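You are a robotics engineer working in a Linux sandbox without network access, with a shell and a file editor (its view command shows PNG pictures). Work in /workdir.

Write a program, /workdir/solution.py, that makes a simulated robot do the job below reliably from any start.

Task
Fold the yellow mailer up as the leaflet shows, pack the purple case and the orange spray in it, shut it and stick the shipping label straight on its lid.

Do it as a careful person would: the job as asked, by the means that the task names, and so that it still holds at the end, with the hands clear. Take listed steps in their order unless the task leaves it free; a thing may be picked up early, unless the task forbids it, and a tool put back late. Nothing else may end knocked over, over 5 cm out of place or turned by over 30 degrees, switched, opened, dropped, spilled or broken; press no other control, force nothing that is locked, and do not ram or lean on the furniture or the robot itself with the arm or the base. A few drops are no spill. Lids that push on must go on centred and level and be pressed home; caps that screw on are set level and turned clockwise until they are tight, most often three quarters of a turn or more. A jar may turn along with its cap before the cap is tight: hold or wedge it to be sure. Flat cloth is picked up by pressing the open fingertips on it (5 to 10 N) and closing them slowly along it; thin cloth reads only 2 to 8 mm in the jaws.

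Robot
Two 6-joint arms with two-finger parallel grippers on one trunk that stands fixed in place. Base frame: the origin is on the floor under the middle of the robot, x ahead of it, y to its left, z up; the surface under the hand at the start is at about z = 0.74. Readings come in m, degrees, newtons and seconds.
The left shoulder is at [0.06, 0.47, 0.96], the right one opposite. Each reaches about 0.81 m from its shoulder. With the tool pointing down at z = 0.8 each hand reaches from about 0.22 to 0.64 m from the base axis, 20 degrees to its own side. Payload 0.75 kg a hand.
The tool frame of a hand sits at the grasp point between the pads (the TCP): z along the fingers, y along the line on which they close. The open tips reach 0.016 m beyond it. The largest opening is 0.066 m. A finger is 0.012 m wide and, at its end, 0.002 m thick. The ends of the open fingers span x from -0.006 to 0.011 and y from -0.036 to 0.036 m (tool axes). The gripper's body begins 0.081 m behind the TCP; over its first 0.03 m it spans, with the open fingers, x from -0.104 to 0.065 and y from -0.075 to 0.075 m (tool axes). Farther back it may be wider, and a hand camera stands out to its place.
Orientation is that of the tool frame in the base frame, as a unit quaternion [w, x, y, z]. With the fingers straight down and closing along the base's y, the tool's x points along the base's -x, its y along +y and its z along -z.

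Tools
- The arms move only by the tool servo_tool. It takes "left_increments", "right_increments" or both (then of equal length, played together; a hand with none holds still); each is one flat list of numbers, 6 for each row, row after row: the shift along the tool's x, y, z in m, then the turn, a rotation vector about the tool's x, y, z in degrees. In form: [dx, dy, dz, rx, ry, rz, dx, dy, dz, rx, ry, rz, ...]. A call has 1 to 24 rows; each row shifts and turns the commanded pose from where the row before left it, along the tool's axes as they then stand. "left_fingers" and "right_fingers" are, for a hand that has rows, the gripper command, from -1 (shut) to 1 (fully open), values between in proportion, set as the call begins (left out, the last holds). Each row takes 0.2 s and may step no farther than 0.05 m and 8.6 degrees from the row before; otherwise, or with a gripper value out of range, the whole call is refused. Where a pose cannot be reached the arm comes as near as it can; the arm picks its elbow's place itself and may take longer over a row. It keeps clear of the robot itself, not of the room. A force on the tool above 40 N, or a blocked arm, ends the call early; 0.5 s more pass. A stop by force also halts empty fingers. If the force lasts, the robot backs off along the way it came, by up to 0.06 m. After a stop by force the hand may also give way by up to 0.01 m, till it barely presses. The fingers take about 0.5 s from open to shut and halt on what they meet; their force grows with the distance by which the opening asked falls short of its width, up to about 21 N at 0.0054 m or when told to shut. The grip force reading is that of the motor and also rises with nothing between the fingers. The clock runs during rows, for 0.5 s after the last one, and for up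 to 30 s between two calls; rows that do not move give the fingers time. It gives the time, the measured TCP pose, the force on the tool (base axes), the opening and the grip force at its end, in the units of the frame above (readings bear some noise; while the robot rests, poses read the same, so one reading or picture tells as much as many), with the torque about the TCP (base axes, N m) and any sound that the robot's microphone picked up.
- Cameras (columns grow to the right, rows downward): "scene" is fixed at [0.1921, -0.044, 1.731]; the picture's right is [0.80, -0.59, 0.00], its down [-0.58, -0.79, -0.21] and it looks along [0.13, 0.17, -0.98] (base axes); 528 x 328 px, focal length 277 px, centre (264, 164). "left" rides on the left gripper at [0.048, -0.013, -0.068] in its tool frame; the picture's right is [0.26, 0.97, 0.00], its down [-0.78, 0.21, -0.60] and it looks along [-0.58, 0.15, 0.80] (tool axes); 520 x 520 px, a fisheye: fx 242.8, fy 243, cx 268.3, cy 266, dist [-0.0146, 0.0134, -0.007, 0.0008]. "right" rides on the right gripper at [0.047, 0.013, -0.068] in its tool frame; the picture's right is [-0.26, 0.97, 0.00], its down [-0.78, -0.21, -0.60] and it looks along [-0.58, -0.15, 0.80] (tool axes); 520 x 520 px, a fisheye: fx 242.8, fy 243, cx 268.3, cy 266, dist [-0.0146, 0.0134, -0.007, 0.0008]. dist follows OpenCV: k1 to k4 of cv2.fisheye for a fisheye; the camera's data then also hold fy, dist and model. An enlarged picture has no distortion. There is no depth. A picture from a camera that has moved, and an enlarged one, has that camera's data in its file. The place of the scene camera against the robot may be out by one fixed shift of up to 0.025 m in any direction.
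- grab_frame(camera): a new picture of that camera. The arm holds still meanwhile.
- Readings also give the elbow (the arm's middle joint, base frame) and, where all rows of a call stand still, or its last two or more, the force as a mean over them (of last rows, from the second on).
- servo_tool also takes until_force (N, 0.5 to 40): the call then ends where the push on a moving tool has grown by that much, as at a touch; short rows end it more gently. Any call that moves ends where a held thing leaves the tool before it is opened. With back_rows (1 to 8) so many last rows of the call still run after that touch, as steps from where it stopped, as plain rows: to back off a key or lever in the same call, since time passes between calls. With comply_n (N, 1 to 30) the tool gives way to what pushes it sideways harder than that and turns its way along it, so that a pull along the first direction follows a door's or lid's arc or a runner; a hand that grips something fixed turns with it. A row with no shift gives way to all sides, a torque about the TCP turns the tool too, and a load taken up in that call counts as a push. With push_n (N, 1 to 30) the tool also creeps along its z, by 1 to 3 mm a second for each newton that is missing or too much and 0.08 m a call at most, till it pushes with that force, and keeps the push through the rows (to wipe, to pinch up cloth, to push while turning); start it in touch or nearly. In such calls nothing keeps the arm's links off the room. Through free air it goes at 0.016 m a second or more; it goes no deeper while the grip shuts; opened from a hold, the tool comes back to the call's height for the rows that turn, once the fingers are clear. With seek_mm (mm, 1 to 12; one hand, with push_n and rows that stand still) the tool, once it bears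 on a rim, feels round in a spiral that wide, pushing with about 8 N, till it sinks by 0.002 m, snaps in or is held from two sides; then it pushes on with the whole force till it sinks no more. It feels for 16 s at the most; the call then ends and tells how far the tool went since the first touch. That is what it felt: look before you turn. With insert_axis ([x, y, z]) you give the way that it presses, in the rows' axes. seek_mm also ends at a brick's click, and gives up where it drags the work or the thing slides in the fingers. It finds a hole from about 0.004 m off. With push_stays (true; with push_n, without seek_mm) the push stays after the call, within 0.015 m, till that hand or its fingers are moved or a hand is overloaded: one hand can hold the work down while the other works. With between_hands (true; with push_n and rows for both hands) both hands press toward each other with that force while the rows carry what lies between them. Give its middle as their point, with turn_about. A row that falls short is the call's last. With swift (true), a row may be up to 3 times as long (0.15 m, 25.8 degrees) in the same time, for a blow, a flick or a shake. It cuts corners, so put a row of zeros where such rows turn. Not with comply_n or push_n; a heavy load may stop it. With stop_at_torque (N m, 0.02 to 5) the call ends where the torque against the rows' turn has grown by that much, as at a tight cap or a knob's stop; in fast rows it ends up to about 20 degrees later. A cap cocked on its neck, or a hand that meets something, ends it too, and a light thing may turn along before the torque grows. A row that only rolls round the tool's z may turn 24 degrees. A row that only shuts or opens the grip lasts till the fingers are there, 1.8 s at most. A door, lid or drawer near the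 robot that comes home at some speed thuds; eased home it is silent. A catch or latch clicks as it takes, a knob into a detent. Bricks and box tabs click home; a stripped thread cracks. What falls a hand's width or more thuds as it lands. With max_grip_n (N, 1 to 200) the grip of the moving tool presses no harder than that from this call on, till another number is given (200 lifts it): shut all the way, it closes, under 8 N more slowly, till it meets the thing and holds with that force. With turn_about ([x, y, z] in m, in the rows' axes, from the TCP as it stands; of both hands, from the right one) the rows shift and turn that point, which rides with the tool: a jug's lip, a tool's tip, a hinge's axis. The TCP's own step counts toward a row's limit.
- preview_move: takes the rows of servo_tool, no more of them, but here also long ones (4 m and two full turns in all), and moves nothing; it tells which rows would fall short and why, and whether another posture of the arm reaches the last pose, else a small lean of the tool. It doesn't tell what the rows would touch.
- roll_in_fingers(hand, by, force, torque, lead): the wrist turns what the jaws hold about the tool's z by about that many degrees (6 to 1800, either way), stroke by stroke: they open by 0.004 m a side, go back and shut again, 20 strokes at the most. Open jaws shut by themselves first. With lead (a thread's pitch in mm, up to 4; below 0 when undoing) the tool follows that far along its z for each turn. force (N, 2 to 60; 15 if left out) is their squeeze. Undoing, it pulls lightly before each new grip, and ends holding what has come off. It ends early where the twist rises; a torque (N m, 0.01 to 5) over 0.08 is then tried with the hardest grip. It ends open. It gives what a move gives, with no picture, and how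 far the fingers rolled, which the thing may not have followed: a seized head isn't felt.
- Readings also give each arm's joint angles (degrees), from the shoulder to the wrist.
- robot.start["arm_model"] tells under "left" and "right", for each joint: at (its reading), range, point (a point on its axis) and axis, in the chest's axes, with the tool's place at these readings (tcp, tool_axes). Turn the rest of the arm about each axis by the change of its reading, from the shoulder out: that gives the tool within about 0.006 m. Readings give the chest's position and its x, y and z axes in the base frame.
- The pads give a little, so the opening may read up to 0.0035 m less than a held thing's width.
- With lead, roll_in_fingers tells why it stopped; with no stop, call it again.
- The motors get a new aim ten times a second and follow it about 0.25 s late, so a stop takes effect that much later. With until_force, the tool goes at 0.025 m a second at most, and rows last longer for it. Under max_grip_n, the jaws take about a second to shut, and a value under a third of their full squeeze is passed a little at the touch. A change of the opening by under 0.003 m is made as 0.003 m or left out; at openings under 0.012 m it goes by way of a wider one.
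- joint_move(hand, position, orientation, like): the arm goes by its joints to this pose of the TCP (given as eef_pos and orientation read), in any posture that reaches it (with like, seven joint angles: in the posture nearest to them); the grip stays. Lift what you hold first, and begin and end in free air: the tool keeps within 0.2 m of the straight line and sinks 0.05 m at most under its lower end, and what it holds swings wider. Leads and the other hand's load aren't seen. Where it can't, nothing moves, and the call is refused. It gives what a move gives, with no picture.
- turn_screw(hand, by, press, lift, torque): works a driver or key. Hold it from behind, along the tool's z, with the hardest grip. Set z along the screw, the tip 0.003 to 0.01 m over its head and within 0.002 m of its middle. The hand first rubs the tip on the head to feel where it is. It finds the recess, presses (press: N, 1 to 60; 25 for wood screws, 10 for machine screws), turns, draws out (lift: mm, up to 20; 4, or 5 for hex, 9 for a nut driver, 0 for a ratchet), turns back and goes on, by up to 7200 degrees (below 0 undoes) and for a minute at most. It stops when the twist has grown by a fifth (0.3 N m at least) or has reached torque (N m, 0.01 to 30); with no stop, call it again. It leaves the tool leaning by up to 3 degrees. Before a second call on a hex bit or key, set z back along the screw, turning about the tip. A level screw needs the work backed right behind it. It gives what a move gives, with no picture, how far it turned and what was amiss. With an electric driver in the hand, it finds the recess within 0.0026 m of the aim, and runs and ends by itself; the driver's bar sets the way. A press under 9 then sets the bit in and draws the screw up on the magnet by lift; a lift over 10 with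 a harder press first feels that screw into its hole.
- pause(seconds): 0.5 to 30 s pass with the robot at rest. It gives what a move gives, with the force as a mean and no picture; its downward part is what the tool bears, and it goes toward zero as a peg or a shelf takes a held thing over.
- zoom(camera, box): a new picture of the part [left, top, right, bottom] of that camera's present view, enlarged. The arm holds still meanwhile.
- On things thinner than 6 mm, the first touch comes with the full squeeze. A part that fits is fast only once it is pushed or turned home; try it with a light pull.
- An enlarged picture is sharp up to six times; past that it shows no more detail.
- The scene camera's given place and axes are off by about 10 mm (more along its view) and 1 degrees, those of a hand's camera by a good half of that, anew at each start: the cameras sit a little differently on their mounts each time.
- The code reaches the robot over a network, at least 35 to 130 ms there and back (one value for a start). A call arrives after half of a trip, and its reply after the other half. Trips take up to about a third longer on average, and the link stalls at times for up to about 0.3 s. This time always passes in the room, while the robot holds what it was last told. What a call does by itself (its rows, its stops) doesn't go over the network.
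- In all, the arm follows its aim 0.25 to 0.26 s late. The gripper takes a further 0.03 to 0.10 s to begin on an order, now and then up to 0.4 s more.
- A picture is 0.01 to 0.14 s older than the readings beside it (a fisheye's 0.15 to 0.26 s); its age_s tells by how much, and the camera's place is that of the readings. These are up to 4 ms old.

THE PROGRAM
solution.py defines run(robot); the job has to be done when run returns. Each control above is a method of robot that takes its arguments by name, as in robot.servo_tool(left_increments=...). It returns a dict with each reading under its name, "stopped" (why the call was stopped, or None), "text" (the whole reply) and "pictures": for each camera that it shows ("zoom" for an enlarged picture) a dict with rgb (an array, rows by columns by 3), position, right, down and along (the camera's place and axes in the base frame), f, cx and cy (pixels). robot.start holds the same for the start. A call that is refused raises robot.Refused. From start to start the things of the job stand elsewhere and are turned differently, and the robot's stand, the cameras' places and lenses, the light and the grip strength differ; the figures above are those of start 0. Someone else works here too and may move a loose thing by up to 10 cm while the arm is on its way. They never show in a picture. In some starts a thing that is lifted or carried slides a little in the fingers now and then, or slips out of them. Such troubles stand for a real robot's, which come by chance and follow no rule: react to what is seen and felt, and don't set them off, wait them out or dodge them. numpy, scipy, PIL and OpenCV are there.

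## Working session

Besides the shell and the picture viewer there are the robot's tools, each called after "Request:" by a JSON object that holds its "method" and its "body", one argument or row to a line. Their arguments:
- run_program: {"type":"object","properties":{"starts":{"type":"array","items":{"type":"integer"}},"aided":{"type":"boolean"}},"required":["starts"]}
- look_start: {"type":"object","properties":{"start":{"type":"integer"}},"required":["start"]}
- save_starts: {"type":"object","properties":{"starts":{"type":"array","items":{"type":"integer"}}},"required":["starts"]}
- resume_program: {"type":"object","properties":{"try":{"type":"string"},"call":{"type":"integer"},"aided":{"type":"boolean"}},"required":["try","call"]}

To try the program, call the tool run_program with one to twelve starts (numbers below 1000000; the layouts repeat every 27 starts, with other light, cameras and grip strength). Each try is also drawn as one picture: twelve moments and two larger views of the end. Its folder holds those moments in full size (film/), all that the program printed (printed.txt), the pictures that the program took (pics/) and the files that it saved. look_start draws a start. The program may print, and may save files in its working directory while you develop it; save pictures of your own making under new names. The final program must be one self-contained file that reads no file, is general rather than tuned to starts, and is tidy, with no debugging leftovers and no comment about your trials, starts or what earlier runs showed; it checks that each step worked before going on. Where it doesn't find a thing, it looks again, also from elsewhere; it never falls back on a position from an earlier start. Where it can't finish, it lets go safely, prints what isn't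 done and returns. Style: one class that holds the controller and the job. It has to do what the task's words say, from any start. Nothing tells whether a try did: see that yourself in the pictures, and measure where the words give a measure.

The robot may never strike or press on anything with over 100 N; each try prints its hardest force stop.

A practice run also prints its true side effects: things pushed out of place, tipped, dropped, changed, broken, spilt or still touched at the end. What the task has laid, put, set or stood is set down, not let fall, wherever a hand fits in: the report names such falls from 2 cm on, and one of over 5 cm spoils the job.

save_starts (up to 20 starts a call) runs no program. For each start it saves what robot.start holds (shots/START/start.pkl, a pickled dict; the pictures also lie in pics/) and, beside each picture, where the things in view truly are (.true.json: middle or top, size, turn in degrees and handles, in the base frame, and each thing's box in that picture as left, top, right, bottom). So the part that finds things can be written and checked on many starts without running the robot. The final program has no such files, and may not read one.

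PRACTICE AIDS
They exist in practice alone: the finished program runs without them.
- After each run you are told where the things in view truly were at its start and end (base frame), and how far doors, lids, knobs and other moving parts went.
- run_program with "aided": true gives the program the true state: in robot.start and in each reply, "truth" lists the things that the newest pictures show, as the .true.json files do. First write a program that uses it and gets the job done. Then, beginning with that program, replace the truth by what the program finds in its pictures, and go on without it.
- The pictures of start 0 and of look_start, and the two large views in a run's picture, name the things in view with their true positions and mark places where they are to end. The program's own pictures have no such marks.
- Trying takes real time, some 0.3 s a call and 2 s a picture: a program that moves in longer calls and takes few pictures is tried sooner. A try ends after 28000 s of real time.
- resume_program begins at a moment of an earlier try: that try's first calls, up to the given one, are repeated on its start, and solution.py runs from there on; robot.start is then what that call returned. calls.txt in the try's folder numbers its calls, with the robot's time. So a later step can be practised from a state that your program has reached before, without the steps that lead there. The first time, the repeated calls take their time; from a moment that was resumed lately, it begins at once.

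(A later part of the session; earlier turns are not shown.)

```bash
cd /workdir && sed -n 1,54p solution.py; sed -n 262,482p solution.py
```

```text
"""Fold the yellow mailer, pack the purple case and the orange spray, shut it and label it.

Lengths are in millimetres and angles in degrees. The mailer's frame has its origin on the mat
under the middle of the mailer's floor, x toward the lid and y to the left. A pose is the point
between the fingertips together with the tool's axes.
"""
import re
from contextlib import suppress
from itertools import groupby, product

import cv2
import numpy as np
from scipy.ndimage import map_coordinates
from scipy.spatial import cKDTree
from scipy.spatial.transform import Rotation

LEFT, RIGHT, SCENE = 1, -1, 0
HANDS = (LEFT, RIGHT)
NAME = {LEFT: "left", RIGHT: "right", SCENE: "scene"}

MAT = 748.0          # height of the packing mat
FEEDER = 823.0       # height of the label on its feeder
FOLDED_IN = 79.0     # a wing that is seen beyond this angle has stayed folded in
PEEL_TURN = 2.0      # by how much peeling turns the label in the fingers
FORK = 46.0          # the opening at which one fingertip bears on the lid and one on the tuck flap
CURL = 50, 55, 45    # the folds to which a side flap springs back once it has been bent over
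TIP = 17.0           # from the TCP to the fingertips
WRIST = 199.7        # from the wrist to the TCP
PINCH = np.array([-30, -8, 0])   # where the label is pinched, from its middle
LOWEST = np.array([-173, -102, 28, -173, 6, -170])
HIGHEST = np.array([173, 68, 154, 173, 124, 170])
LEVEL = np.array([[0, 0, 1], [0, 1, 0], [-1, 0, 0.0]])

# A joint trails its command by: friction, friction that grows with the load, an offset, sag under
# the load and a drifting rest. First guesses for each joint, and how far they may be out.
TRAIL = np.array([[.18, 0, 0, 0, 0], [1.05, .08, -1.12, -.16, 0], [.49, .03, -.31, -.03, 0],
                  [.19, .16, 0, -.47, 0], [.26, 0, 0, -.3, 0], [.28, 0, 0, 0, 0]])
TRAIL_SPREAD = np.array([[.05, 0, .03, 0, .1], [.15, .03, .15, .04, .1], [.1, .06, .12, .1, .1],
                         [.08, .1, .08, .2, .1], [.08, .1, .08, .2, .1], [.1, 0, .08, 0, .1]])
TRAIL_NOISE = np.array([.13, .15, .18, .4, .2, .4])

# Varied poses from which each hand looks at the mat: x, y, height, heading, dip and roll.
SURVEY = {LEFT: [(290, 270, 190, -120, 30, -100), (430, 280, 140, -140, 30, -70), (420, 140, 170, 90, 70, -70),
                 (270, 210, 200, -30, 50, 30), (280, 150, 130, -10, 50, 20), (440, 130, 130, 80, 80, -30),
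                 (460, 350, 200, -90, 30, 80), (450, 240, 150, -50, 30, 100)],
          RIGHT: [(320, 10, 200, -10, 80, 0), (280, 10, 210, 10, 50, -90), (350, -20, 190, 150, 80, -60),
                  (450, -100, 170, 130, 30, 0), (330, -20, 210, 150, 40, 90), (540, -20, 140, 60, 40, -90),
                  (320, -10, 130, 70, 30, 10), (310, -130, 210, 90, 30, 80)]}

# From where an item is looked for, one after the other: camera, place in the mailer's frame and heading.
LOOKOUTS = [(LEFT, (40, 260, 190), 0), (SCENE, (60, 200, 0), 0), (LEFT, (120, 330, 190), -20),
            (LEFT, (-60, 330, 190), 0), (LEFT, (-20, 110, 220), -90), (LEFT, (-20, -40, 220), -70)]


        return q

    def pose(self, side):
        return self.true_pose(side, self.joints(side))

    def aimed(self, side):
        return self.true_pose(side, self.goal[side])

    def lag(self, side):
        """How far something keeps the fingertips from their goal."""
        return np.linalg.norm(self.pose(side)[0] - self.aimed(side)[0])

    def opening(self, side):
        return 1000 * self.reading[NAME[side] + "_opening"]

    def holds_card(self, side):
        return 1 < self.opening(side) < 6

    def holds_wall(self, side):
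        return self.jaws[side] == 0 and 5 < self.opening(side) < 13

    # ------------------------------------------------------------------ soft joints

    def trail_terms(self, side, q):
        """For each joint, the terms of which its trail is made up."""
        shoulder, elbow, wrist, hinges, axes = self.links(side, q)
        pivots = np.array([shoulder, shoulder, elbow, wrist, wrist, wrist])
        load = -np.array([0, 6.5, 3.6, 0, 0, 0])
        for mass, centre, carried in ((.8, shoulder + .68 * (elbow - shoulder), 2),
                                      (.73, elbow + .62 * (wrist - elbow), 3),
                                      (.95, wrist + axes @ [-13, 0, 105], 6)):
            torque = (hinges * np.cross(centre - pivots, [0, 0, -.00981 * mass])).sum(1)
            load[:carried] += torque[:carried]
        slack = self.slack[side]
        bearing_load = np.where([0, 1, 1, 0, 0, 0], load, abs(load))
        return np.c_[slack, slack * bearing_load, np.ones(6), load, np.ones(6)]

    def lead(self, side, q):
        """How far the command must lead for the joints to come to rest at q."""
        return (self.trail_terms(side, q) * self.trail[side]).sum(1)

    def learn_trail(self, side, travelled):
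        """Refine the lead from where the arm came to rest in free air."""
        q = self.joints(side)
        kept = np.exp(-travelled / 25)
        fade = np.array([1, 1, 1, 1, kept])
        for joint, terms in enumerate(self.trail_terms(side, q)):
            weights, doubt = self.trail[side][joint], self.trail_doubt[side][joint]
            weights *= fade
            doubt *= np.outer(fade, fade)
            doubt[4, 4] += (1 - kept ** 2) * .15 ** 2 + .03 ** 2
            if abs(self.slack[side][joint]) == 1:
                gain = doubt @ terms / (terms @ doubt @ terms + TRAIL_NOISE[joint] ** 2)
                weights += gain * np.clip(self.command[side][joint] - q[joint] - terms @ weights, -.8, .8)
                doubt -= np.outer(gain, terms @ doubt)

    # ------------------------------------------------------------------ motion

    def call(self, control, **arguments):
        try:
            reply = getattr(self.robot, control)(**arguments)
        except self.robot.Refused as refusal:
            raise RuntimeError(f"{control} was refused: {refusal}") from refusal
        self.reading.update(reply)
        self.clicks += sum(line.count("click") for line in reply["text"].splitlines() if "heard" in line)
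        return reply

    def wait(self, seconds):
        self.call("pause", seconds=seconds)

    def anchor(self, side, presumed):
        """Command an arm to stay where it is, so that its commanded pose is known exactly.

        Close to other things the robot refuses that; a presumed command then serves until the next free move.
        """
        q, self.slack[side] = self.joints(side), np.zeros(6)
        self.command[side], self.anchored[side] = presumed, False
        tcp, axes = self.forward(side, q + self.lead(side, q))
        with suppress(RuntimeError):
            self.call("joint_move", hand=NAME[side], position=(tcp / 1000).tolist(),
                      orientation=np.roll(Rotation.from_matrix(axes).as_quat(), 1).tolist(),
                      like=list(self.reading[NAME[side] + "_joint angles"]))
            self.command[side], self.anchored[side] = q + self.lead(side, q), True

    def row(self, side, start, end):
        """The servo row that leads from one set of joints to another."""
        (p, a), (r, b) = self.forward(side, start), self.forward(side, end)
        return np.r_[a.T @ (r - p) / 1000, turn_of(a.T @ b)]

    def batch(self, queue):
        """As many joint commands as go into one call: its increments, and the command that each row serves."""
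        rows, origin, last = {side: [] for side in queue[0]}, [], self.command
        for number, commands in enumerate(queue):
            whole = np.array([self.row(side, last[side], q) for side, q in commands.items()])
            parts = 1 + int((np.linalg.norm(whole.reshape(-1, 2, 3), axis=2) / [.046, 8.2]).max())
            if len(origin) + parts > 24:
                break
            for side, q in commands.items():
                stations = np.linspace(last[side], q, parts + 1)
                rows[side] += [self.row(side, a, b) for a, b in zip(stations, stations[1:])]
            origin, last = origin + [number] * parts, commands
        return {NAME[side] + "_increments": np.round(part, 8).ravel().tolist() for side, part in rows.items()}, origin

    def send(self, queue, openings):
        """Play joint commands as servo rows, going on where only the grip's watch ends a call."""
        self.jaws.update(openings)
        fingers = {NAME[side] + "_fingers": width / 33 - 1 for side, width in openings.items()}
        restarts = 0
        while queue:
            trailing = {side: self.joints(side) - self.command[side] for side in HANDS}
            increments, origin = self.batch(queue)
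            reply = self.call("servo_tool", **increments, **fingers)
            stop, row = reply["stopped"], re.search(r"row (\d+)", reply["stopped"] or "")
            done = origin[min(int(row[1]), len(origin)) - 1] if row else origin[-1] + 1
            self.command.update(queue[done - 1] if done else {})
            queue = queue[done:]
            if stop or "out of reach" in reply["text"]:
                queue = [{**self.command, **commands} for commands in queue]
                for side in HANDS:
                    self.anchor(side, self.command[side] + trailing[side])
                restarts += 1
                if not stop or "left the tool" not in stop or restarts > 3:
                    raise RuntimeError(stop or "a pose was out of reach")

    def play(self, tracks, opening=None, free=False):
        """Run the arms along joint tracks, each command leading by what the joint trails.

        A move that ends in free air is eased out, so that no joint swings past its goal and sticks there.
        """
        start, queue = dict(self.goal), []
        openings = {} if opening is None else dict.fromkeys(tracks, opening)
        for side, track in tracks.items():
            way = [(openings.get(side, self.jaws[side]), q) for q in [start[side]] + track]
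            self.way[side], self.busy = way if free else self.way[side] + way, side
            if free:
                before = ([start[side]] + track)[-2]
                track[-1:] = [before + (track[-1] - before) * share for share in (.55, .85, 1)]
        for number in range(max(map(len, tracks.values()))):
            queue.append({})
            for side, track in tracks.items():
                before = np.clip(self.goal[side], LOWEST, HIGHEST)
                self.goal[side] = track[min(number, len(track) - 1)]
                q = np.clip(self.goal[side], LOWEST, HIGHEST)
                self.slack[side] = np.clip(self.slack[side] + (q - before) / .15, -1, 1)
                queue[-1][side] = q + self.lead(side, q)
        self.send(queue, openings)
        for side in tracks if free else ():
            if self.anchored[side]:
                self.learn_trail(side, abs(self.goal[side] - start[side]).max())
            else:
                self.anchor(side, self.command[side])

    def line(self, side, poses, step, swivel=6):
        """Joint track along straight lines through the poses."""
        (tip, axes), track = self.aimed(side), [self.goal[side]]
        for end, end_axes in poses:
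            swing = turn_of(axes.T @ end_axes)
            count = int(max(np.linalg.norm(end - tip) / step, np.linalg.norm(swing) / swivel) - 1e-6) + 1
            for share in np.arange(1, count + 1) / count:
                track.append(self.joints_for(side, tip + (end - tip) * share, axes @ turn(swing * share), track[-1][5]))
            tip, axes = end, end_axes
        if abs(np.diff(track, axis=0)).max() > 45:
            raise RuntimeError(f"the {NAME[side]} wrist cannot follow that line")
        return track[1:]

    def move(self, side, *poses, opening=None, step=25, swivel=6, free=False):
        """Straight moves of one hand; `free` says that it ends without load."""
        self.play({side: self.line(side, poses, step, swivel)}, opening, free)

    def move_both(self, left, right, step=25, swivel=6, free=False):
        self.play({side: self.line(side, poses, step, swivel) for side, poses in zip(HANDS, (left, right))}, free=free)

    def travel(self, side, pose, opening=None, roll=0.0):
        """A move by the joints through free air, for changes of posture."""
        start, end = np.clip(self.goal[side], LOWEST, HIGHEST), self.joints_for(side, *pose, roll)
        way = np.linspace(start, np.clip(end, LOWEST, HIGHEST), 11)
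        rows = np.array([self.row(side, a, b) for a, b in zip(way, way[1:])])
        count = 1 + int(max(10 * np.linalg.norm(rows[:, :3], axis=1).max() / .03,
                            10 * np.linalg.norm(rows[:, 3:], axis=1).max() / 7.5, abs(end - start).max() / 10))
        self.play({side: list(np.linspace(start, end, count + 1)[1:])}, opening, free=True)
        self.way[side] = []

    def grip(self, side, opening):
        self.send([{side: self.command[side]}], {side: opening})

    def retrace(self, side):
        """Take a hand back along the way it came, with the jaws as they were."""
        gaps = [abs(np.clip(q, LOWEST, HIGHEST) - self.joints(side)).max() for _, q in self.way[side]]
        for opening, stretch in groupby(self.way[side][np.argmin(gaps or [0])::-1], key=lambda entry: entry[0]):
            self.grip(side, opening)
            self.play({side: [q for _, q in stretch]})

    def back_off(self, side, distance, rise=0):
        """Withdraw along the fingers, then upward."""
        tip, axes = self.aimed(side)
        tip = tip - distance * axes[:, 2]
        self.move(side, (tip, axes), (tip + [0, 0, rise], axes), free=True)
        self.way[side] = []

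    # ------------------------------------------------------------------ the mailer's model

    @property
    def place(self):
        return self.belief[PLACE]

    def fold(self, crease):
        return self.belief[FOLD[crease]]

    def at(self, point, axes, pad=0.0, edge=3.5):
        """The pose that brings a spot of the fingertips to a point of the mailer's frame.

        The spot lies `pad` along the jaws' line and `edge` across it.
        """
        x, y, yaw = self.place
        axes = rz(yaw) @ axes
        return [x, y, MAT] + rz(yaw) @ np.asarray(point, float) - axes @ [edge, pad, 0], axes

    def in_mailer(self, point):
        x, y, yaw = self.place
        return (np.asarray(point) - [x, y, MAT]) @ rz(yaw)
```

```bash
cd /workdir && sed -n 705,900p solution.py; sed -n '1715,$p' solution.py; ls runs/096_start14142/pics | head -60 | tr '\n' ' '
```

```text
        borne_out = fit[2] > (.52 if as_expected else .6)
        if borne_out:
            self.belief, self.doubt, _ = fit
        return borne_out

    def look(self, expected=None, others=()):
        """Find the mailer anew, given the angles at which the creases last worked on should stand."""
        expected = expected or {}
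        loose = {name: (self.fold(name), *others) for name in expected}
        self.belief[[FOLD[name] for name in expected]] = list(expected.values())
        for _ in range(2):
            self.views = [self.photograph(camera) for camera in (SCENE, *HANDS)]
            if self.update(loose):
                return
        raise RuntimeError("the mailer does not look as it should")

    # ------------------------------------------------------------------ getting ready

    def park(self, side):
        """Raise a hand to its own side of the mailer, from where its camera watches it."""
        self.travel(side, self.at((0, side * 200, 190), aim(-side * 85, 65)))

    def calibrate(self):
        """Learn the errors of arms and cameras from pictures of the flat blank."""
        self.overview = self.make_view(SCENE, self.robot.start["pictures"]["scene"])
        self.belief, self.doubt = np.zeros(len(SPREAD)), np.diag(SPREAD ** 2.0)
        self.belief[PLACE] = 320, 110, 0
        guess, doubt, taken = self.belief.copy(), self.doubt, []
        for side in (RIGHT, LEFT):
            self.anchor(side, self.command[side])
            for x, y, z, heading, dip, roll in SURVEY[side]:
                self.travel(side, (np.array([x, y, MAT + z]), aim(heading, dip, roll)))
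                self.wait(.5)
                self.views = [self.photograph(side)]
                if self.update({}, still=True):
                    taken += self.views
            if sum(view["camera"] == side for view in taken) < 5:
                raise RuntimeError(f"the {NAME[side]} hand's camera did not find the blank")
        for side in HANDS:
            self.park(side)
        self.views = taken
        self.belief, self.doubt, _ = self.refine(self.belief, guess, doubt, FINE)
        self.mat_end, self.blank = self.find_mat_end(taken), self.place[:2]
        self.views = [self.photograph(SCENE)]
        self.update({}, still=True)

    def find_mat_end(self, views):
        """The x at which the mat ends behind the blank."""
        ends = []
        for view in views:
            grid, pixels = self.plan_view(view, self.place[:2] + [300, 0], MAT, 200)
            green, bright = self.sample(view["green"], pixels), self.sample(view["hsv"][2], pixels) > 110
            end = green[:-8] & green[3:-5] & ~green[4:-4] & (bright & ~green & ~self.sample(view["yellow"], pixels))[8:]
            ends += list(grid[4:-4, :, 0][end])
        if len(ends) < 100:
            raise RuntimeError("the far edge of the mat was not seen")
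        return np.median(ends) - .5

    # ------------------------------------------------------------------ front and back walls

    def slide_out(self):
        """Push the blank by its wings until the tuck flap overhangs the mat."""
        axes = {LEFT: aim(-60, 75), RIGHT: aim(70, 52)}
        goal = self.mat_end - 271

        def tips(x, z, y=122):
            return [[self.at((x, side * y, z), axes[side], edge=9)] for side in HANDS]

        for _ in range(4):
            if self.place[0] > goal - 5:
                return
            for side, (pose,) in zip(HANDS, tips(138, 60)):
                self.travel(side, pose, opening=0)
            self.move_both(*tips(138, 8), step=10, free=True)
            self.move_both(*tips(138, -4), step=4)
            self.belief[PLACE] = goal, self.place[1], 0
            self.move_both(*tips(155, -4), step=6)
            self.move_both(*tips(149, 40, 124), step=10)
            self.look()
        raise RuntimeError("the blank did not slide to the mat's edge")

    def under_tuck(self, angle, radius, crease, roll, dip=0, heading=-90, y=52, pad=33):
        """Left fingertip under the tuck flap while all behind a crease is raised by an angle."""
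        return self.at((crease + radius * cos(angle), y, 1.5 + radius * sin(angle)),
                       ry(-roll) @ aim(heading, dip, -90), pad)

    def scoop_tuck(self, crease, low, high):
        """Get the lower left finger under the overhanging tuck flap and raise it about a crease."""
        at, scoop, x = self.at, aim(-52, 42, -90), max(280, self.mat_end + 15 - self.place[0])
        self.travel(LEFT, at((x, 100, 50), scoop, 33), opening=66)
        self.move(LEFT, at((x, 90, 8), scoop, 33), step=15, free=True)
        self.move(LEFT, at((x, 85, -5), scoop, 33), at((x, 59, -5), scoop, 33), step=5)
        self.move(LEFT, at((x, 58, 8), scoop, 33), self.under_tuck(low, 279 - crease, crease, low, 36, -60, 56),
                  self.under_tuck(high, 267 - crease, crease, high, 22, -72), step=8)

    def hold_down(self, x, axes):
        """Press the shut right fingers on the flat blank."""
        self.move(RIGHT, self.at((x, -55, 75), axes), self.at((x, -55, 20), axes), free=True)
        self.move(RIGHT, self.at((x, -55, -7), axes), step=4)

    def draw_out(self, holder):
        """Draw the blank by its tuck flap away from the trunk, and hold its front wall down."""
        self.hold_down(15, holder)
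        self.scoop_tuck(59, 12, 24)
        for opening in (66, 44, 22, 0):
            self.move(LEFT, self.under_tuck(24, 208, 59, 24, 14, -80, 54, opening / 2), opening=opening)
        self.grip(LEFT, 0)
        if not self.holds_card(LEFT):
            raise RuntimeError("the tuck flap is not in the fingers")
        self.back_off(RIGHT, 0, 80)
        self.belief[:2] += np.array([1, .25]) * (345 - self.place[0])
        self.move(LEFT, self.under_tuck(15, 326, -59, 20, 14, -80, 54, 0), step=6)
        self.hold_down(-98, holder)
        for opening in (22, 44, 66):
            self.move(LEFT, self.under_tuck(15, 326, -59, 20, 14, -80, 54, opening / 2), opening=opening)

    def crease_front(self):
        """Hold the front wall down and raise the rest, so that the wall springs up afterwards."""
        at, holder = self.at, upright(155, -3, 17)

        def raised(angle):
            return self.under_tuck(angle, 322, -59, angle + 5, max(0, 40 - angle), max(-90, -50 - angle))

        self.move(RIGHT, at((100, -122, 110), aim(70, 60)))
        self.travel(RIGHT, at((0, -70, 110), holder), opening=0)
        if self.place[0] < 325:
            self.draw_out(holder)
        else:
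            self.hold_down(-98, holder)
            self.scoop_tuck(-59, 8, 20)
        self.move(LEFT, *map(raised, np.linspace(30, 80, 8)))
        self.wait(6)
        self.move(LEFT, *map(raised, (70, 60, 50, 40)))
        self.move(RIGHT, at((-100, -55, 40), holder), at((-100, -70, 110), holder))
        self.move(LEFT, raised(30), raised(20), self.under_tuck(13, 322, -59, 18, 30, -70, 56))

    def crease_back(self):
        """Hold the floor down and raise the lid, so that the back wall stays half up."""
        at, holder = self.at, upright(155, 5, 17)
        self.hold_down(-38, holder)
        self.look({"front": 38, "back": 15, "lid": 8})
        self.move(LEFT, *[self.under_tuck(b, 205, 59, min(b, 85), max(0, 45 - b)) for b in np.linspace(27, 108, 10)])
        self.move(LEFT, *[self.under_tuck(b, 205, 59, b) for b in (85, 70, 55)],
                  self.under_tuck(45, 205, 59, 45, pad=0))
        self.move_both([self.under_tuck(45, 205, 59, 45, y=100, pad=0), self.under_tuck(62, 235, 59, 45, y=125, pad=0),
                        self.under_tuck(68, 235, 59, 45, y=170, pad=0)], [at((-38, -60, 70), holder)])
        self.look({"front": 38, "back": 43, "lid": 0})

    def crease_walls(self):
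        """Give the front and back walls a first crease, so that a finger gets behind them."""
        if self.fold("back") < 25:
            self.slide_out()
            self.crease_front()
            self.crease_back()
        if self.fold("front") < 12 or self.fold("back") < 30:
            raise RuntimeError("the front and back walls did not take their creases")

    def square_up(self):
        """Push the back wall's foot with two fingertips: straight, and clear of the trunk.

        The tips stay low on the floor, which keeps the lid's weight from rocking the blank back.
        """
        at, axes = self.at, upright(180, 5)
        self.travel(RIGHT, at((-27, -135, 70), aim(82, 47)), opening=50)
        self.travel(LEFT, at((0, 150, 170), axes), opening=66)
        for _ in range(3):
            self.move(LEFT, at((10, 0, 100), axes), at((25, 0, 30), axes))
            self.move(LEFT, at((38, 0, 9), axes, edge=9), step=8, free=True)
            self.move(LEFT, at((46, 0, 2), axes, edge=9), step=4)
            self.belief[PLACE] = max(385, self.place[0] + 4), self.place[1], 0
            self.move(LEFT, at((60, 0, 2), axes, edge=9), step=6)
            self.move(LEFT, at((50, 0, 12), axes, edge=9), at((10, 0, 11), axes), step=10)
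            self.move(LEFT, at((10, 0, 60), axes), at((10, 60, 150), axes))
            self.look({"front": self.fold("front"), "back": self.fold("back")})
            if self.place[0] > 372 and abs(self.place[2]) < 8:
                return
        raise RuntimeError("the blank is not clear of the trunk")

    def hold_flap(self, x, y, opening):
        """Press two right fingertips on the right flap, and see where that has left the blank."""
        holder = aim(83, 47)
        self.move(RIGHT, self.at((x, y, 25), holder), opening=opening, free=True)
        self.move(RIGHT, self.at((x, y, 7), holder), self.at((x - 4, y - 8, -12), holder), step=6)
        self.look()

    def bear_on(self, path, angle, limit):
        """Press the left hand on along a wall's path, short of a force stop, till the crease has set."""
        until = self.reading["clock"] + 22
        while self.reading["clock"] < until:
            if angle < limit and np.linalg.norm(self.reading["left_ft_force"]) < 32:
                angle += 2
                self.move(LEFT, path(angle))
            else:
                self.wait(4)

    def raise_front(self):
                twist = wrap(bearing(axes[1, 2], axes[0, 2]) - 72 - direction)
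                return (spot - [*middle, spot[2]]) @ rz(direction), twist * (abs(twist) > 4)
        return PINCH, 0

    def lay_label(self):
        """Lay the label on the bare half of the lid, and hold it there while the jaws leave it."""
        at, tacker = self.at, aim(-90, 60)

        def laid(z, short=0):
            axes = rz(twist - PEEL_TURN) @ self.label_jaws(20)
            return at(grasp + [0, -18, 66 + z] - short * axes[:, 2], axes)

        self.peel_label()
        grasp, twist = self.label_in_hand()
        self.travel(LEFT, at((10, 110, 170), tacker), opening=30)
        self.move(RIGHT, laid(30), free=True)
        self.move(RIGHT, laid(8), step=4, free=True)
        self.rest.pop(RIGHT)
        self.move(LEFT, at((15, 10, 110), tacker), at((15, -12, 76), tacker, edge=8), free=True)
        self.move(LEFT, at((15, -12, 58), tacker, edge=8), step=4)
        self.grip(RIGHT, 10)
        self.move(RIGHT, laid(10, 40), step=4)
        self.move(RIGHT, laid(45, 90), laid(90, 130))
        self.move(LEFT, at((15, -12, 80), tacker, edge=8))

    def label_on_lid(self):
        """Where the label lies in the mailer's frame and how it is turned, seen from above."""
        self.travel(LEFT, self.at((20, -20, 170), aim(-70, 80)), opening=66)
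        self.look()
        found = self.find_label(self.views[1], self.place, 90, MAT + 66)
        return found and (self.in_mailer([*found[0], MAT]), wrap(found[1] - self.place[2], 180))

    def stick_label(self):
        """Lay the label on the lid, unless it lies there already, and press it on all over."""
        at, presser = self.at, upright(-90, 0, -10)
        found = self.label_on_lid()
        if not found:
            self.park(LEFT)
            self.lay_label()
        middle = found[0] if found else (0, -20)
        for x, y in ((22, 17), (22, 0), (22, -17), (-22, -17), (-22, 0), (-22, 17)):
            above, pressed = (at((middle[0] + x, middle[1] + y, z), presser) for z in (76, 58))
            self.move(LEFT, above, opening=22)
            self.move(LEFT, pressed, pressed, above, step=6)
        self.back_off(LEFT, 60)
        found = self.label_on_lid()
        self.park(LEFT)
        if not found or abs(found[1]) > 6:
            raise RuntimeError("the label is not straight on the lid")

    # ------------------------------------------------------------------ the job

    def steps(self):
        return [self.calibrate, self.clear_room, self.crease_walls, self.square_up,
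                self.raise_front, self.raise_back, self.lean_lid, self.fold_left_ears, self.crease_left_side,
                self.close_left_side, self.fold_right_ears, self.close_right_side, self.set_tray,
                self.pack_case, self.pack_spray, self.fold_tuck, self.fold_left_wing, self.fold_right_wing,
                self.shut_lid, self.stick_label]

    def let_go(self):
        """Set down what is carried and back out of the work; the hand that holds the mailer goes last."""
        self.goal = {side: self.joints(side) for side in HANDS}
        for side in (self.busy, -self.busy):
            with suppress(RuntimeError):
                if side in self.rest:
                    tip, axes = self.rest.pop(side)
                    self.move(side, (np.r_[tip[:2], max(tip[2], self.aimed(side)[0][2])], axes))
                    self.move(side, (tip, axes), step=8)
                elif not self.holds_wall(side):
                    self.retrace(side)
            with suppress(RuntimeError):
                self.grip(side, min(66, self.opening(side) + 24))
            for distance, rise in ((60, 50), (20, 80), (0, 50)) if self.aimed(side)[0][2] < MAT + 150 else ():
                with suppress(RuntimeError):
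                    self.back_off(side, distance, rise)
                    break
        for side in HANDS:
            with suppress(RuntimeError):
                self.park(side)

    def attempt(self, step):
        """Carry out a step; after a mishap, let go, look afresh and begin the step again."""
        for tries in range(3):
            try:
                if tries and self.blank is not None:
                    self.look({crease: self.fold(crease) for crease in CREASES}, others=(0, 45, 90))
                step()
                return True
            except (RuntimeError, ValueError) as trouble:
                print(f"Trouble in '{step.__name__.replace('_', ' ')}': {trouble}.")
                self.let_go()
        return False

    def work(self):
        steps = self.steps()
        while steps and self.attempt(steps[0]):
            steps.pop(0)
        if steps:
            print("Not done:", ", ".join(step.__name__.replace("_", " ") for step in steps))
        else:
            print("The mailer is folded, packed, shut and labelled.")


def run(robot):
    MailerJob(robot).work()
000_left.json 000_left.png 000_right.json 000_right.png 000_scene.json 000_scene.png 004_right.json 004_right.png 008_right.json 008_right.png 012_right.json 012_right.png 016_right.json 016_right.png 020_right.json 020_right.png 024_right.json 024_right.png 028_right.json 028_right.png 032_right.json 032_right.png 037_left.json 037_left.png 040_left.json 040_left.png 044_left.json 044_left.png 049_left.json 049_left.png 053_left.json 053_left.png 057_left.json 057_left.png 061_left.json 061_left.png 065_left.json 065_left.png 071_zoom.json 071_zoom.png 074_left.json 074_left.png 076_left.json 076_left.png 078_zoom.json 078_zoom.png 079_left.json 079_left.png 080_right.json 080_right.png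 090_zoom.json 090_zoom.png 091_left.json 091_left.png 092_right.json 092_right.png 130_zoom.json 130_zoom.png 131_left.json 131_left.png 
```

```bash
cd /workdir && python3 - <<'E'
import glob,cv2,numpy as np
d='/workdir/runs/096_start14142'
F=[d+'/pics/'+n for n in '000_scene.png 078_zoom.png 079_left.png 080_right.png 090_zoom.png 091_left.png 092_right.png 130_zoom.png 131_left.png 132_right.png'.split()]+[d+'/film/04_'+f.split('04_')[-1] for f in glob.glob(d+'/film/04_*')]+glob.glob(d+'/film/05_*')
print(sorted(x.split('/')[-1] for x in glob.glob(d+'/film/*')))
ims=[]
for f in F:
    im=cv2.resize(cv2.imread(f),(400,330),interpolation=cv2.INTER_AREA); cv2.putText(im,f.split('/')[-1],(3,16),0,.5,(255,255,255),2); ims.append(im)
cv2.imwrite('tmp/m.png',np.vstack([np.hstack(ims[i:i+4]) for i in range(0,12,4)]))
E
```

```text
['00_0s.png', '01_37s.png', '02_76s.png', '03_124s.png', '04_175s.png', '05_254s.png', '06_367s.png', '07_522s.png', '08_681s.png', '09_845s.png', '10_991s.png', '11_1112s.png']
```

View /workdir/tmp/m.png

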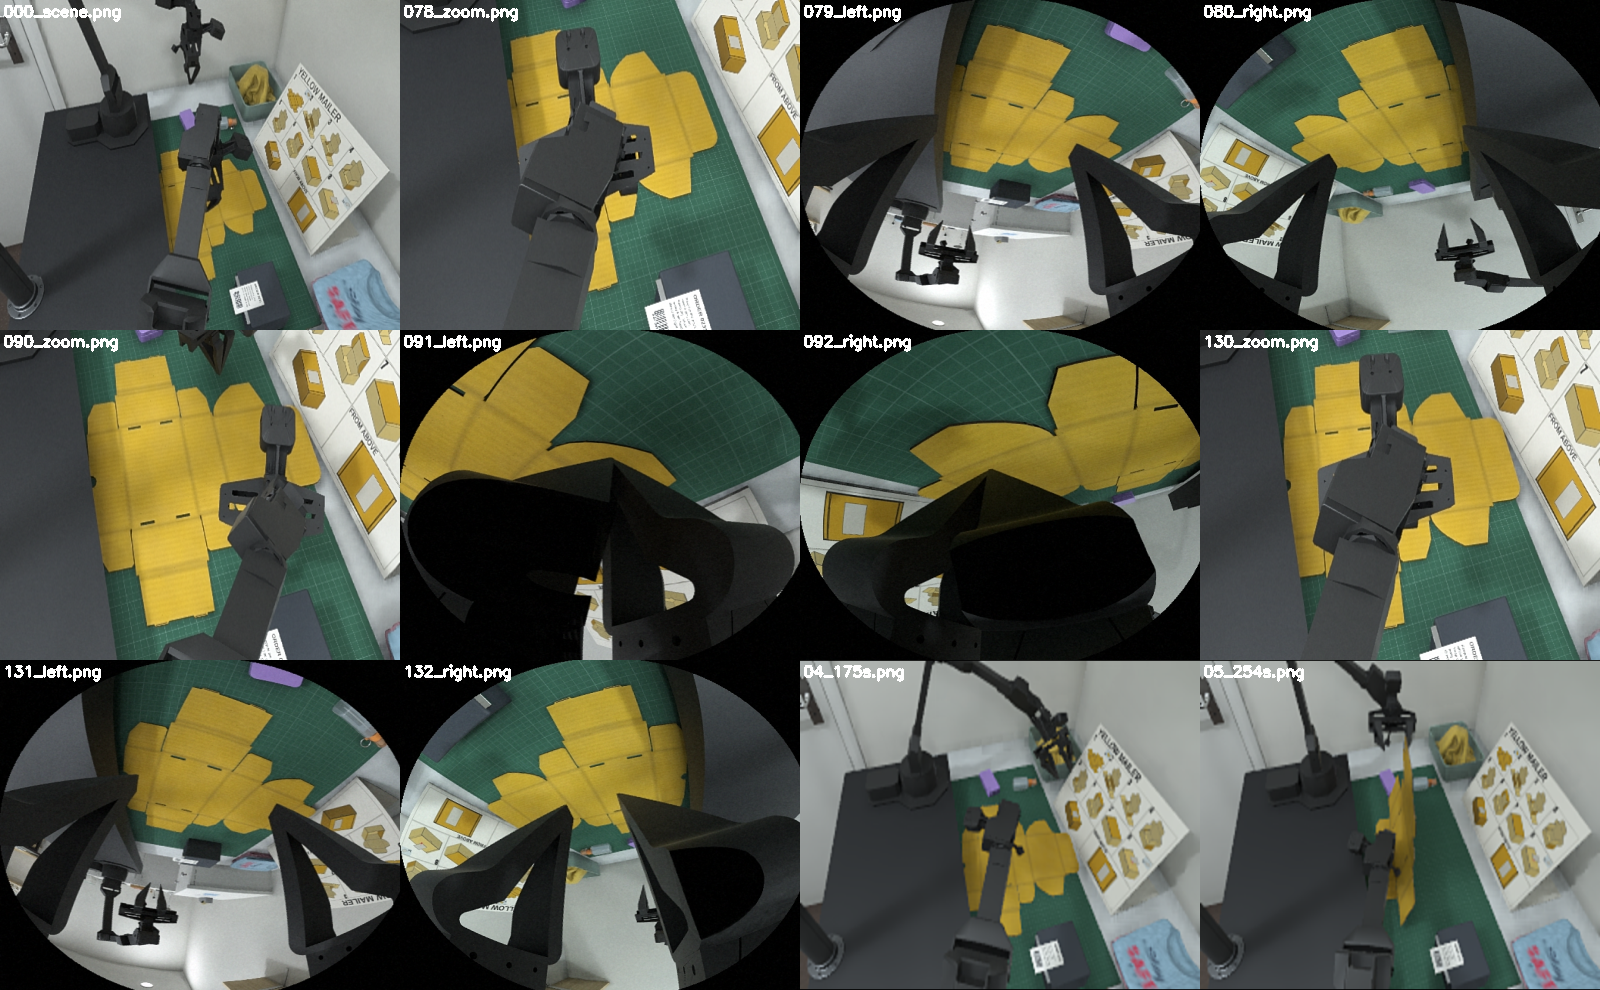

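```bash
cd /workdir && python3 - <<'E'
import glob,cv2,numpy as np
d='/workdir/runs/096_start14142'
F=sorted(glob.glob(d+'/film/*'))
ims=[]
for f in F:
    im=cv2.imread(f); h,w=im.shape[:2]
    im=cv2.resize(im[int(h*.45):,int(w*.35):int(w*.85)],(330,230),interpolation=cv2.INTER_CUBIC); cv2.putText(im,f.split('/')[-1],(3,16),0,.5,(255,255,255),2); ims.append(im)
cv2.imwrite('tmp/m.png',np.vstack([np.hstack(ims[i:i+4]) for i in range(0,12,4)]))
E
sed -n 1655,1716p solution.py
```

```text
        grid, pixels = self.plan_view(view, near, height, reach, slope)
        _, saturation, value = (self.sample(channel, pixels, 1) for channel in view["hsv"])
        white = ((saturation < .22) & (value > 125)).astype(np.uint8)
        for operation, size in ((cv2.MORPH_CLOSE, 7), (cv2.MORPH_OPEN, 15)):
            white = cv2.morphologyEx(white, operation, np.ones((size, size), np.uint8))
        count, labels = cv2.connectedComponents(white)
        for number in range(1, count):
            if (labels == number).sum() > 2600:
                middle, direction, length, width = self.rectangle(labels == number, grid)
                if 72 < length < 88 and 43 < width < 57:
                    return middle, direction

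    @staticmethod
    def label_jaws(dip):
        return along(aim(72, dip)[:, 2], [0, 0, 1])

    def locate_label(self):
        """Look for the label to the right of where the blank lay, then again from right above it."""
        def seen_from(spot):
            self.travel(RIGHT, (np.array([spot[0] - 40, spot[1] - 15, MAT + 200]), aim(20, 80)), opening=66)
            return self.find_label(self.photograph(RIGHT), spot, 170, FEEDER)

        for shift in ((0, 0), (0, 90), (-80, -40), (80, -40)):
            spot = self.blank + [110, -310] + shift
            found = seen_from(spot)
            if found and np.linalg.norm(found[0] - spot) > 30:
                found = seen_from(found[0])
            if found:
                return found
        raise RuntimeError("the label was not found")

    def peel_label(self):
        """Pinch the label's free end and lift it off the feeder."""
        def corner(x, z, dip=12, short=0):
            axes = rz(direction) @ self.label_jaws(dip)
            return [*middle, FEEDER] + rz(direction) @ (PINCH + [x, 0, z]) - axes @ [3.5, 0, short], axes

        middle, direction = self.locate_label()
        self.travel(RIGHT, corner(0, 70, 25, 30), opening=30)
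        self.move(RIGHT, corner(0, 0, 12, 45), free=True)
        self.move(RIGHT, corner(0, 0), step=12, free=True)
        self.grip(RIGHT, 0)
        self.move(RIGHT, corner(3, 12), corner(10, 35), corner(20, 70), step=5)
        self.rest[RIGHT] = self.at((-30, -26, 74), rz(-PEEL_TURN) @ self.label_jaws(20))

    def label_in_hand(self):
        """Hold the label over the lid: where on it the fingertips are, and how they are turned on it.

        A label that cannot be made out counts as held the way it was pinched: glued to a finger, it can
        only be laid, and the look at the lid afterwards tells whether it was there.
        """
        shown = self.label_jaws(12)
        self.move(RIGHT, self.at((-30, -40, 150), shown), self.at((-30, -28, 115), shown), free=True)
        tip, axes = self.pose(RIGHT)
        spot = tip + 3.5 * axes[:, 0]
        for view in ((30, -40, 200), (10, 30, 220)):
            self.travel(LEFT, self.at(view, aim(-45, 80)), opening=66)
            found = self.find_label(self.photograph(LEFT), spot, 100, spot[2], -axes[:2, 1] / axes[2, 1])
            if found:
                middle, direction = found
                twist = wrap(bearing(axes[1, 2], axes[0, 2]) - 72 - direction)
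                return (spot - [*middle, spot[2]]) @ rz(direction), twist * (abs(twist) > 4)
```

View /workdir/tmp/m.png

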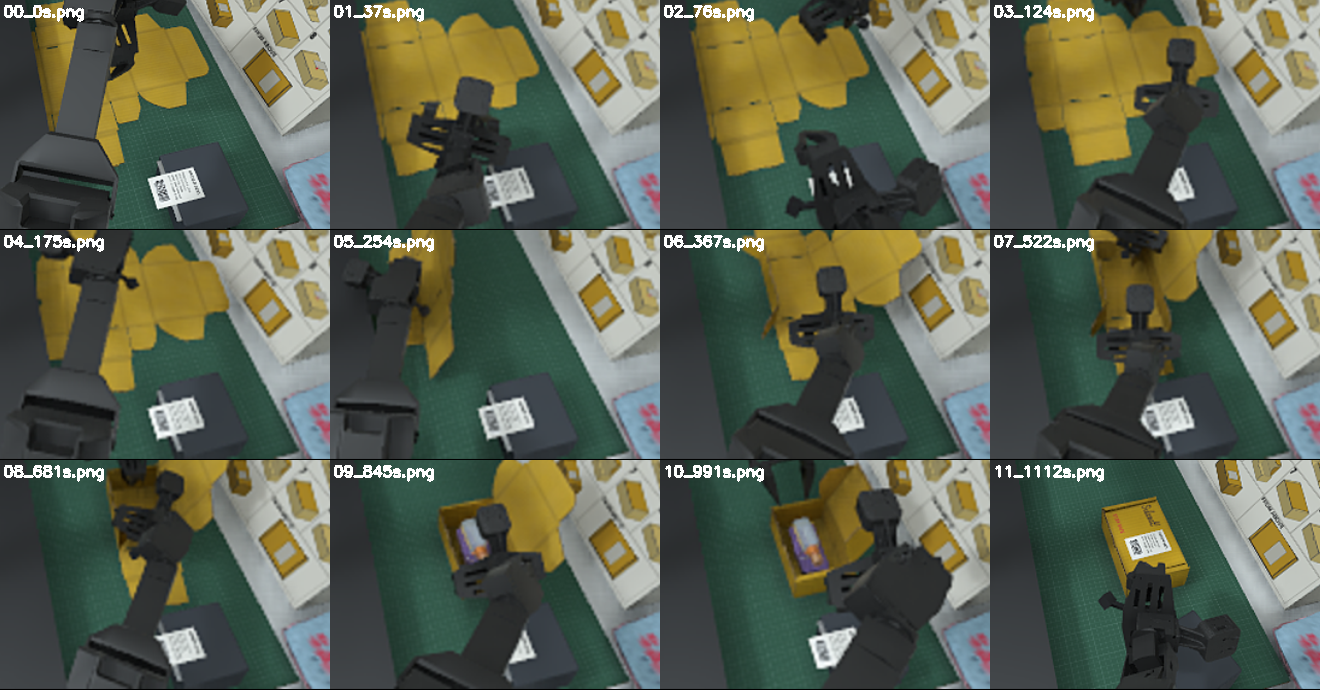

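```bash
cd /workdir && sed -n 1480,1652p solution.py; awk '$2>830 && $2<1000 && ($4=="zoom")' runs/096_start14142/calls.txt; ls runs/096_start14142/pics/*zoom.png | tail -12
```

```text
    # ------------------------------------------------------------------ the lid

    def hold(self, side, dip):
        """Press two fingertips on the top of a side wall."""
        def spot(y, z):
            return self.at((-22, side * y, z), aim(-side * 90, dip), edge=7)

        self.travel(side, spot(150, 140), opening=56)
        self.move(side, spot(85, 80), free=True)
        self.move(side, spot(85, 66), spot(91, 47), step=4)

    def unhold(self, side):
        axes = rz(-self.place[2]) @ self.aimed(side)[1]
        self.move(side, *[self.at((-22, side * y, z), axes, edge=7) for y, z in ((86, 70), (95, 90), (190, 150))])

    @staticmethod
    def on_lid(angle, up, inward, y):
        """A point so far along the lid and inward of it, the lid being raised by an angle in all."""
        return np.array([59 + up * cos(angle) - inward * sin(angle), y, 64.5 + up * sin(angle) + inward * cos(angle)])

    def lid_angle(self):
        return self.fold("back") + self.fold("lid")

    def fold_tuck(self):
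        """Bend the tuck flap half way: its spring will keep the lid shut.

        A lid that hangs forward is first bent back, or it would give way when the flap is tucked in.
        """
        def pinch(lid, bend, y=53):
            point = self.on_lid(lid, 115 + 42 * cos(bend), 42 * sin(bend), y)
            return self.at(point, ry(-lid - bend) @ aim(-90, 0, 90))

        self.park(LEFT)
        self.look({name: self.fold(name) for name in ("lid", "tuck")})
        lid, first = self.lid_angle(), self.fold("tuck")
        self.hold(RIGHT, 55)
        self.travel(LEFT, pinch(lid, first, 170), opening=44)
        self.move(LEFT, pinch(lid, first), free=True)
        self.grip(LEFT, 0)
        if not self.holds_card(LEFT):
            raise RuntimeError("the tuck flap is not in the fingers")
        if lid > 90:
            self.move(LEFT, *[pinch(angle, first) for angle in np.linspace(lid, 30, 14)])
            self.wait(4)
            lid = 65
        self.move(LEFT, *[pinch(lid, bend) for bend in np.linspace(first + 10, 112, 11)])
        self.move(LEFT, *[pinch(lid, bend) for bend in np.linspace(102, 58, 5)])
        self.grip(LEFT, 40)
        self.move(LEFT, pinch(lid, 58, 170))
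        self.park(LEFT)
        self.unhold(RIGHT)
        self.look({"lid": lid - 90, "tuck": 55})
        if self.fold("tuck") < 40:
            raise RuntimeError("the tuck flap did not take its crease")

    def twist_wing(self, side):
        """Give a wing a first crease by twisting it in the slot of the jaws."""
        def slot(angle, out=6):
            dip = np.interp(angle, [0, 30, 60, 85, 105], [30, 40, 42, 30, 14])
            up = 62 + (out - 6) * sin(dip) / cos(dip)
            point = self.on_lid(lid, up, out * sin(angle), side * (77 + out * cos(angle)))
            return self.at(point, ry(90 - lid) @ rz(side * angle) @ aim(-side * 90, dip))

        lid, first = self.lid_angle(), self.fold((side, "wing"))
        self.travel(side, slot(first, 80), opening=40)
        self.move(side, slot(first), free=True)
        self.grip(side, 6)
        self.move(side, *map(slot, np.linspace(first + 10, 105, 11)))
        self.wait(6)
        self.move(side, *map(slot, np.linspace(96, 60, 5)))
        self.grip(side, 24)
        self.move(side, slot(60, 70))

    def fold_wing(self, side):
        """Squeeze a wing against the lid between the jaws, so that it rests just past square."""
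        def fork(inward, y):
            axes = ry(90 - lid) @ aim(-side * 90, np.interp(y, [60, 110], [20, 30]))
            return self.at(self.on_lid(lid, 68, inward, side * y), axes)

        wing, lid = (side, "wing"), self.lid_angle()
        self.hold(-side, 55 if side == LEFT else 45)
        if self.fold(wing) < 45:
            self.twist_wing(side)
        self.travel(side, fork(50, 150), opening=44)
        self.look({"lid": lid - 90, wing: max(56, self.fold(wing))})
        if self.fold(wing) < 45:
            raise RuntimeError("the wing did not take its crease")
        lid = self.lid_angle()
        self.move(side, fork(10, 145), fork(10, 108), free=True)
        self.move(side, fork(12, 92), fork(14, 78), fork(14, 64), step=5)
        self.grip(side, 36)
        self.move(side, fork(14, 23), step=6)
        self.grip(side, 22)
        self.wait(8)
        squeezed = self.opening(side) < 28
        self.grip(side, 66)
        self.move(side, fork(30, 23), step=5)
        self.move(side, fork(30, 110), fork(30, 170))
        self.park(side)
        self.unhold(-side)
        self.look({"lid": lid - 90, wing: 95 if squeezed else 70, "tuck": self.fold("tuck")})
        if self.fold(wing) < FOLDED_IN:
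            raise RuntimeError("the wing does not stay folded in")

    def fold_left_wing(self):
        if self.fold((LEFT, "wing")) < FOLDED_IN:
            self.fold_wing(LEFT)

    def fold_right_wing(self):
        if self.fold((RIGHT, "wing")) < FOLDED_IN:
            self.fold_wing(RIGHT)

    def fork_lid(self, lid, bend, y=-42):
        """Right fingertips on the lid and on the tuck flap: the pose, and where on the lid the upper one is."""
        dip = np.interp(lid, [70, 140], [3, 40])
        fingers = ry(np.interp(lid, [70, 140], [70, -3])) @ [0, cos(dip), -sin(dip)]
        down, up, gaps = np.interp(bend, [55, 100], [25, 29]), 90, np.full(2, 1.5)
        normals = np.array([[sin(a), 0, -cos(a)] for a in (lid, lid + bend)])
        for _ in range(20):
            upper = self.on_lid(lid, up, -gaps[0], 0)
            lower = self.on_lid(lid, 115 + down * cos(bend) + gaps[1] * sin(bend),
                                down * sin(bend) - gaps[1] * cos(bend), 0)
            span = upper - lower
            span[1] = -(span @ fingers) / fingers[1]
            up -= FORK - np.linalg.norm(span)
            axes = along(fingers, -span)
            gaps = 1.5 + 5 * abs(normals @ axes[:, 0])
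        return self.at((upper + lower) / 2 + [0, y, 0], axes), up, y + span[1] / 2

    def enter_tuck(self):
        """Lower the lid with one fingertip while the other bends the tuck flap in behind the front wall."""
        def fork(lid, y=-42):
            return self.fork_lid(lid, np.interp(lid, [first, 130, 154, 162], [tuck, 118, 118, 112]), y)[0]

        first, tuck = self.lid_angle(), self.fold("tuck")
        self.hold(LEFT, 35)
        self.travel(RIGHT, fork(first - 14, -130), opening=FORK)
        self.move(RIGHT, fork(first - 14), step=12, free=True)
        stages = np.array_split(np.linspace(first - 8, 135, 14), 2) + [(139, 143, 147, 151), (154, 158, 162)]
        for lids in stages:
            self.move(RIGHT, *map(fork, lids), step=12, free=lids[-1] < 160)
            if self.lag(RIGHT) > 18:
                self.move(RIGHT, *map(fork, np.linspace(lids[-1] - 15, first - 14, 12)))
                self.back_off(RIGHT, 90)
                raise RuntimeError("something is in the lid's way")
        self.unhold(LEFT)

    def shut_lid(self):
        """Put wings and tuck flap inside the tray, and press the lid home."""
        def top(lid, width=64, rise=0):
            return self.at(self.on_lid(lid, up, -1.5, y) + [0, 0, rise], aim(90, 45), -width / 2, 8.5)

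        _, up, y = self.fork_lid(162, 112)
        if self.lid_angle() < 160:
            if self.lid_angle() > 90:
                self.fold_tuck()
            self.fold_left_wing()
            self.fold_right_wing()
            self.enter_tuck()
            self.move(RIGHT, top(164, FORK), step=6)
            self.move(RIGHT, top(165), opening=64, step=6)
        else:
            self.travel(RIGHT, top(160, rise=50), opening=64)
        self.move(RIGHT, top(170), top(175), top(180), top(180, rise=-6), step=5)
        self.wait(3)
        self.move(RIGHT, top(180, rise=100), step=12)
        self.park(RIGHT)
        self.look({"lid": 90, "tuck": 90})
        if self.lid_angle() < 170:
            raise RuntimeError("the lid is not shut")

    # ------------------------------------------------------------------ the label

430 832.7 s zoom
446 868.8 s zoom
461 902.1 s zoom
475 930.9 s zoom
490 964.3 s zoom
504 992.9 s zoom
runs/096_start14142/pics/433_zoom.png
runs/096_start14142/pics/436_zoom.png
runs/096_start14142/pics/459_zoom.png
runs/096_start14142/pics/482_zoom.png
runs/096_start14142/pics/499_zoom.png
runs/096_start14142/pics/515_zoom.png
runs/096_start14142/pics/529_zoom.png
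runs/096_start14142/pics/545_zoom.png
runs/096_start14142/pics/560_zoom.png
runs/096_start14142/pics/582_zoom.png
runs/096_start14142/pics/586_zoom.png
runs/096_start14142/pics/625_zoom.png
```

```bash
cd /workdir && ls runs/096_start14142/pics | awk -F_ '$1>=455 && $1<=565' | grep png | tr '\n' ' '; python3 - <<'E'
import glob,cv2,numpy as np
d='/workdir/runs/096_start14142'
F=[f for f in sorted(glob.glob(d+'/pics/*.png')) if 480<=int(f.split('/')[-1].split('_')[0])<=563 and 'zoom' not in f]
F=F[:12]
ims=[]
for f in F:
    im=cv2.resize(cv2.imread(f),(380,380),interpolation=cv2.INTER_AREA); cv2.putText(im,f.split('/')[-1],(3,16),0,.5,(255,255,255),2); ims.append(im)
while len(ims)%4: ims.append(0*ims[0])
cv2.imwrite('tmp/m.png',np.vstack([np.hstack(ims[i:i+4]) for i in range(0,len(ims),4)]))
E
```

```text
458_left.png 459_zoom.png 460_left.png 461_right.png 463_left.png 466_left.png 473_left.png 480_left.png 482_zoom.png 483_left.png 484_right.png 499_zoom.png 500_left.png 501_right.png 515_zoom.png 516_left.png 517_right.png 529_zoom.png 530_left.png 531_right.png 545_zoom.png 546_left.png 547_right.png 560_zoom.png 561_left.png 562_right.png 
```

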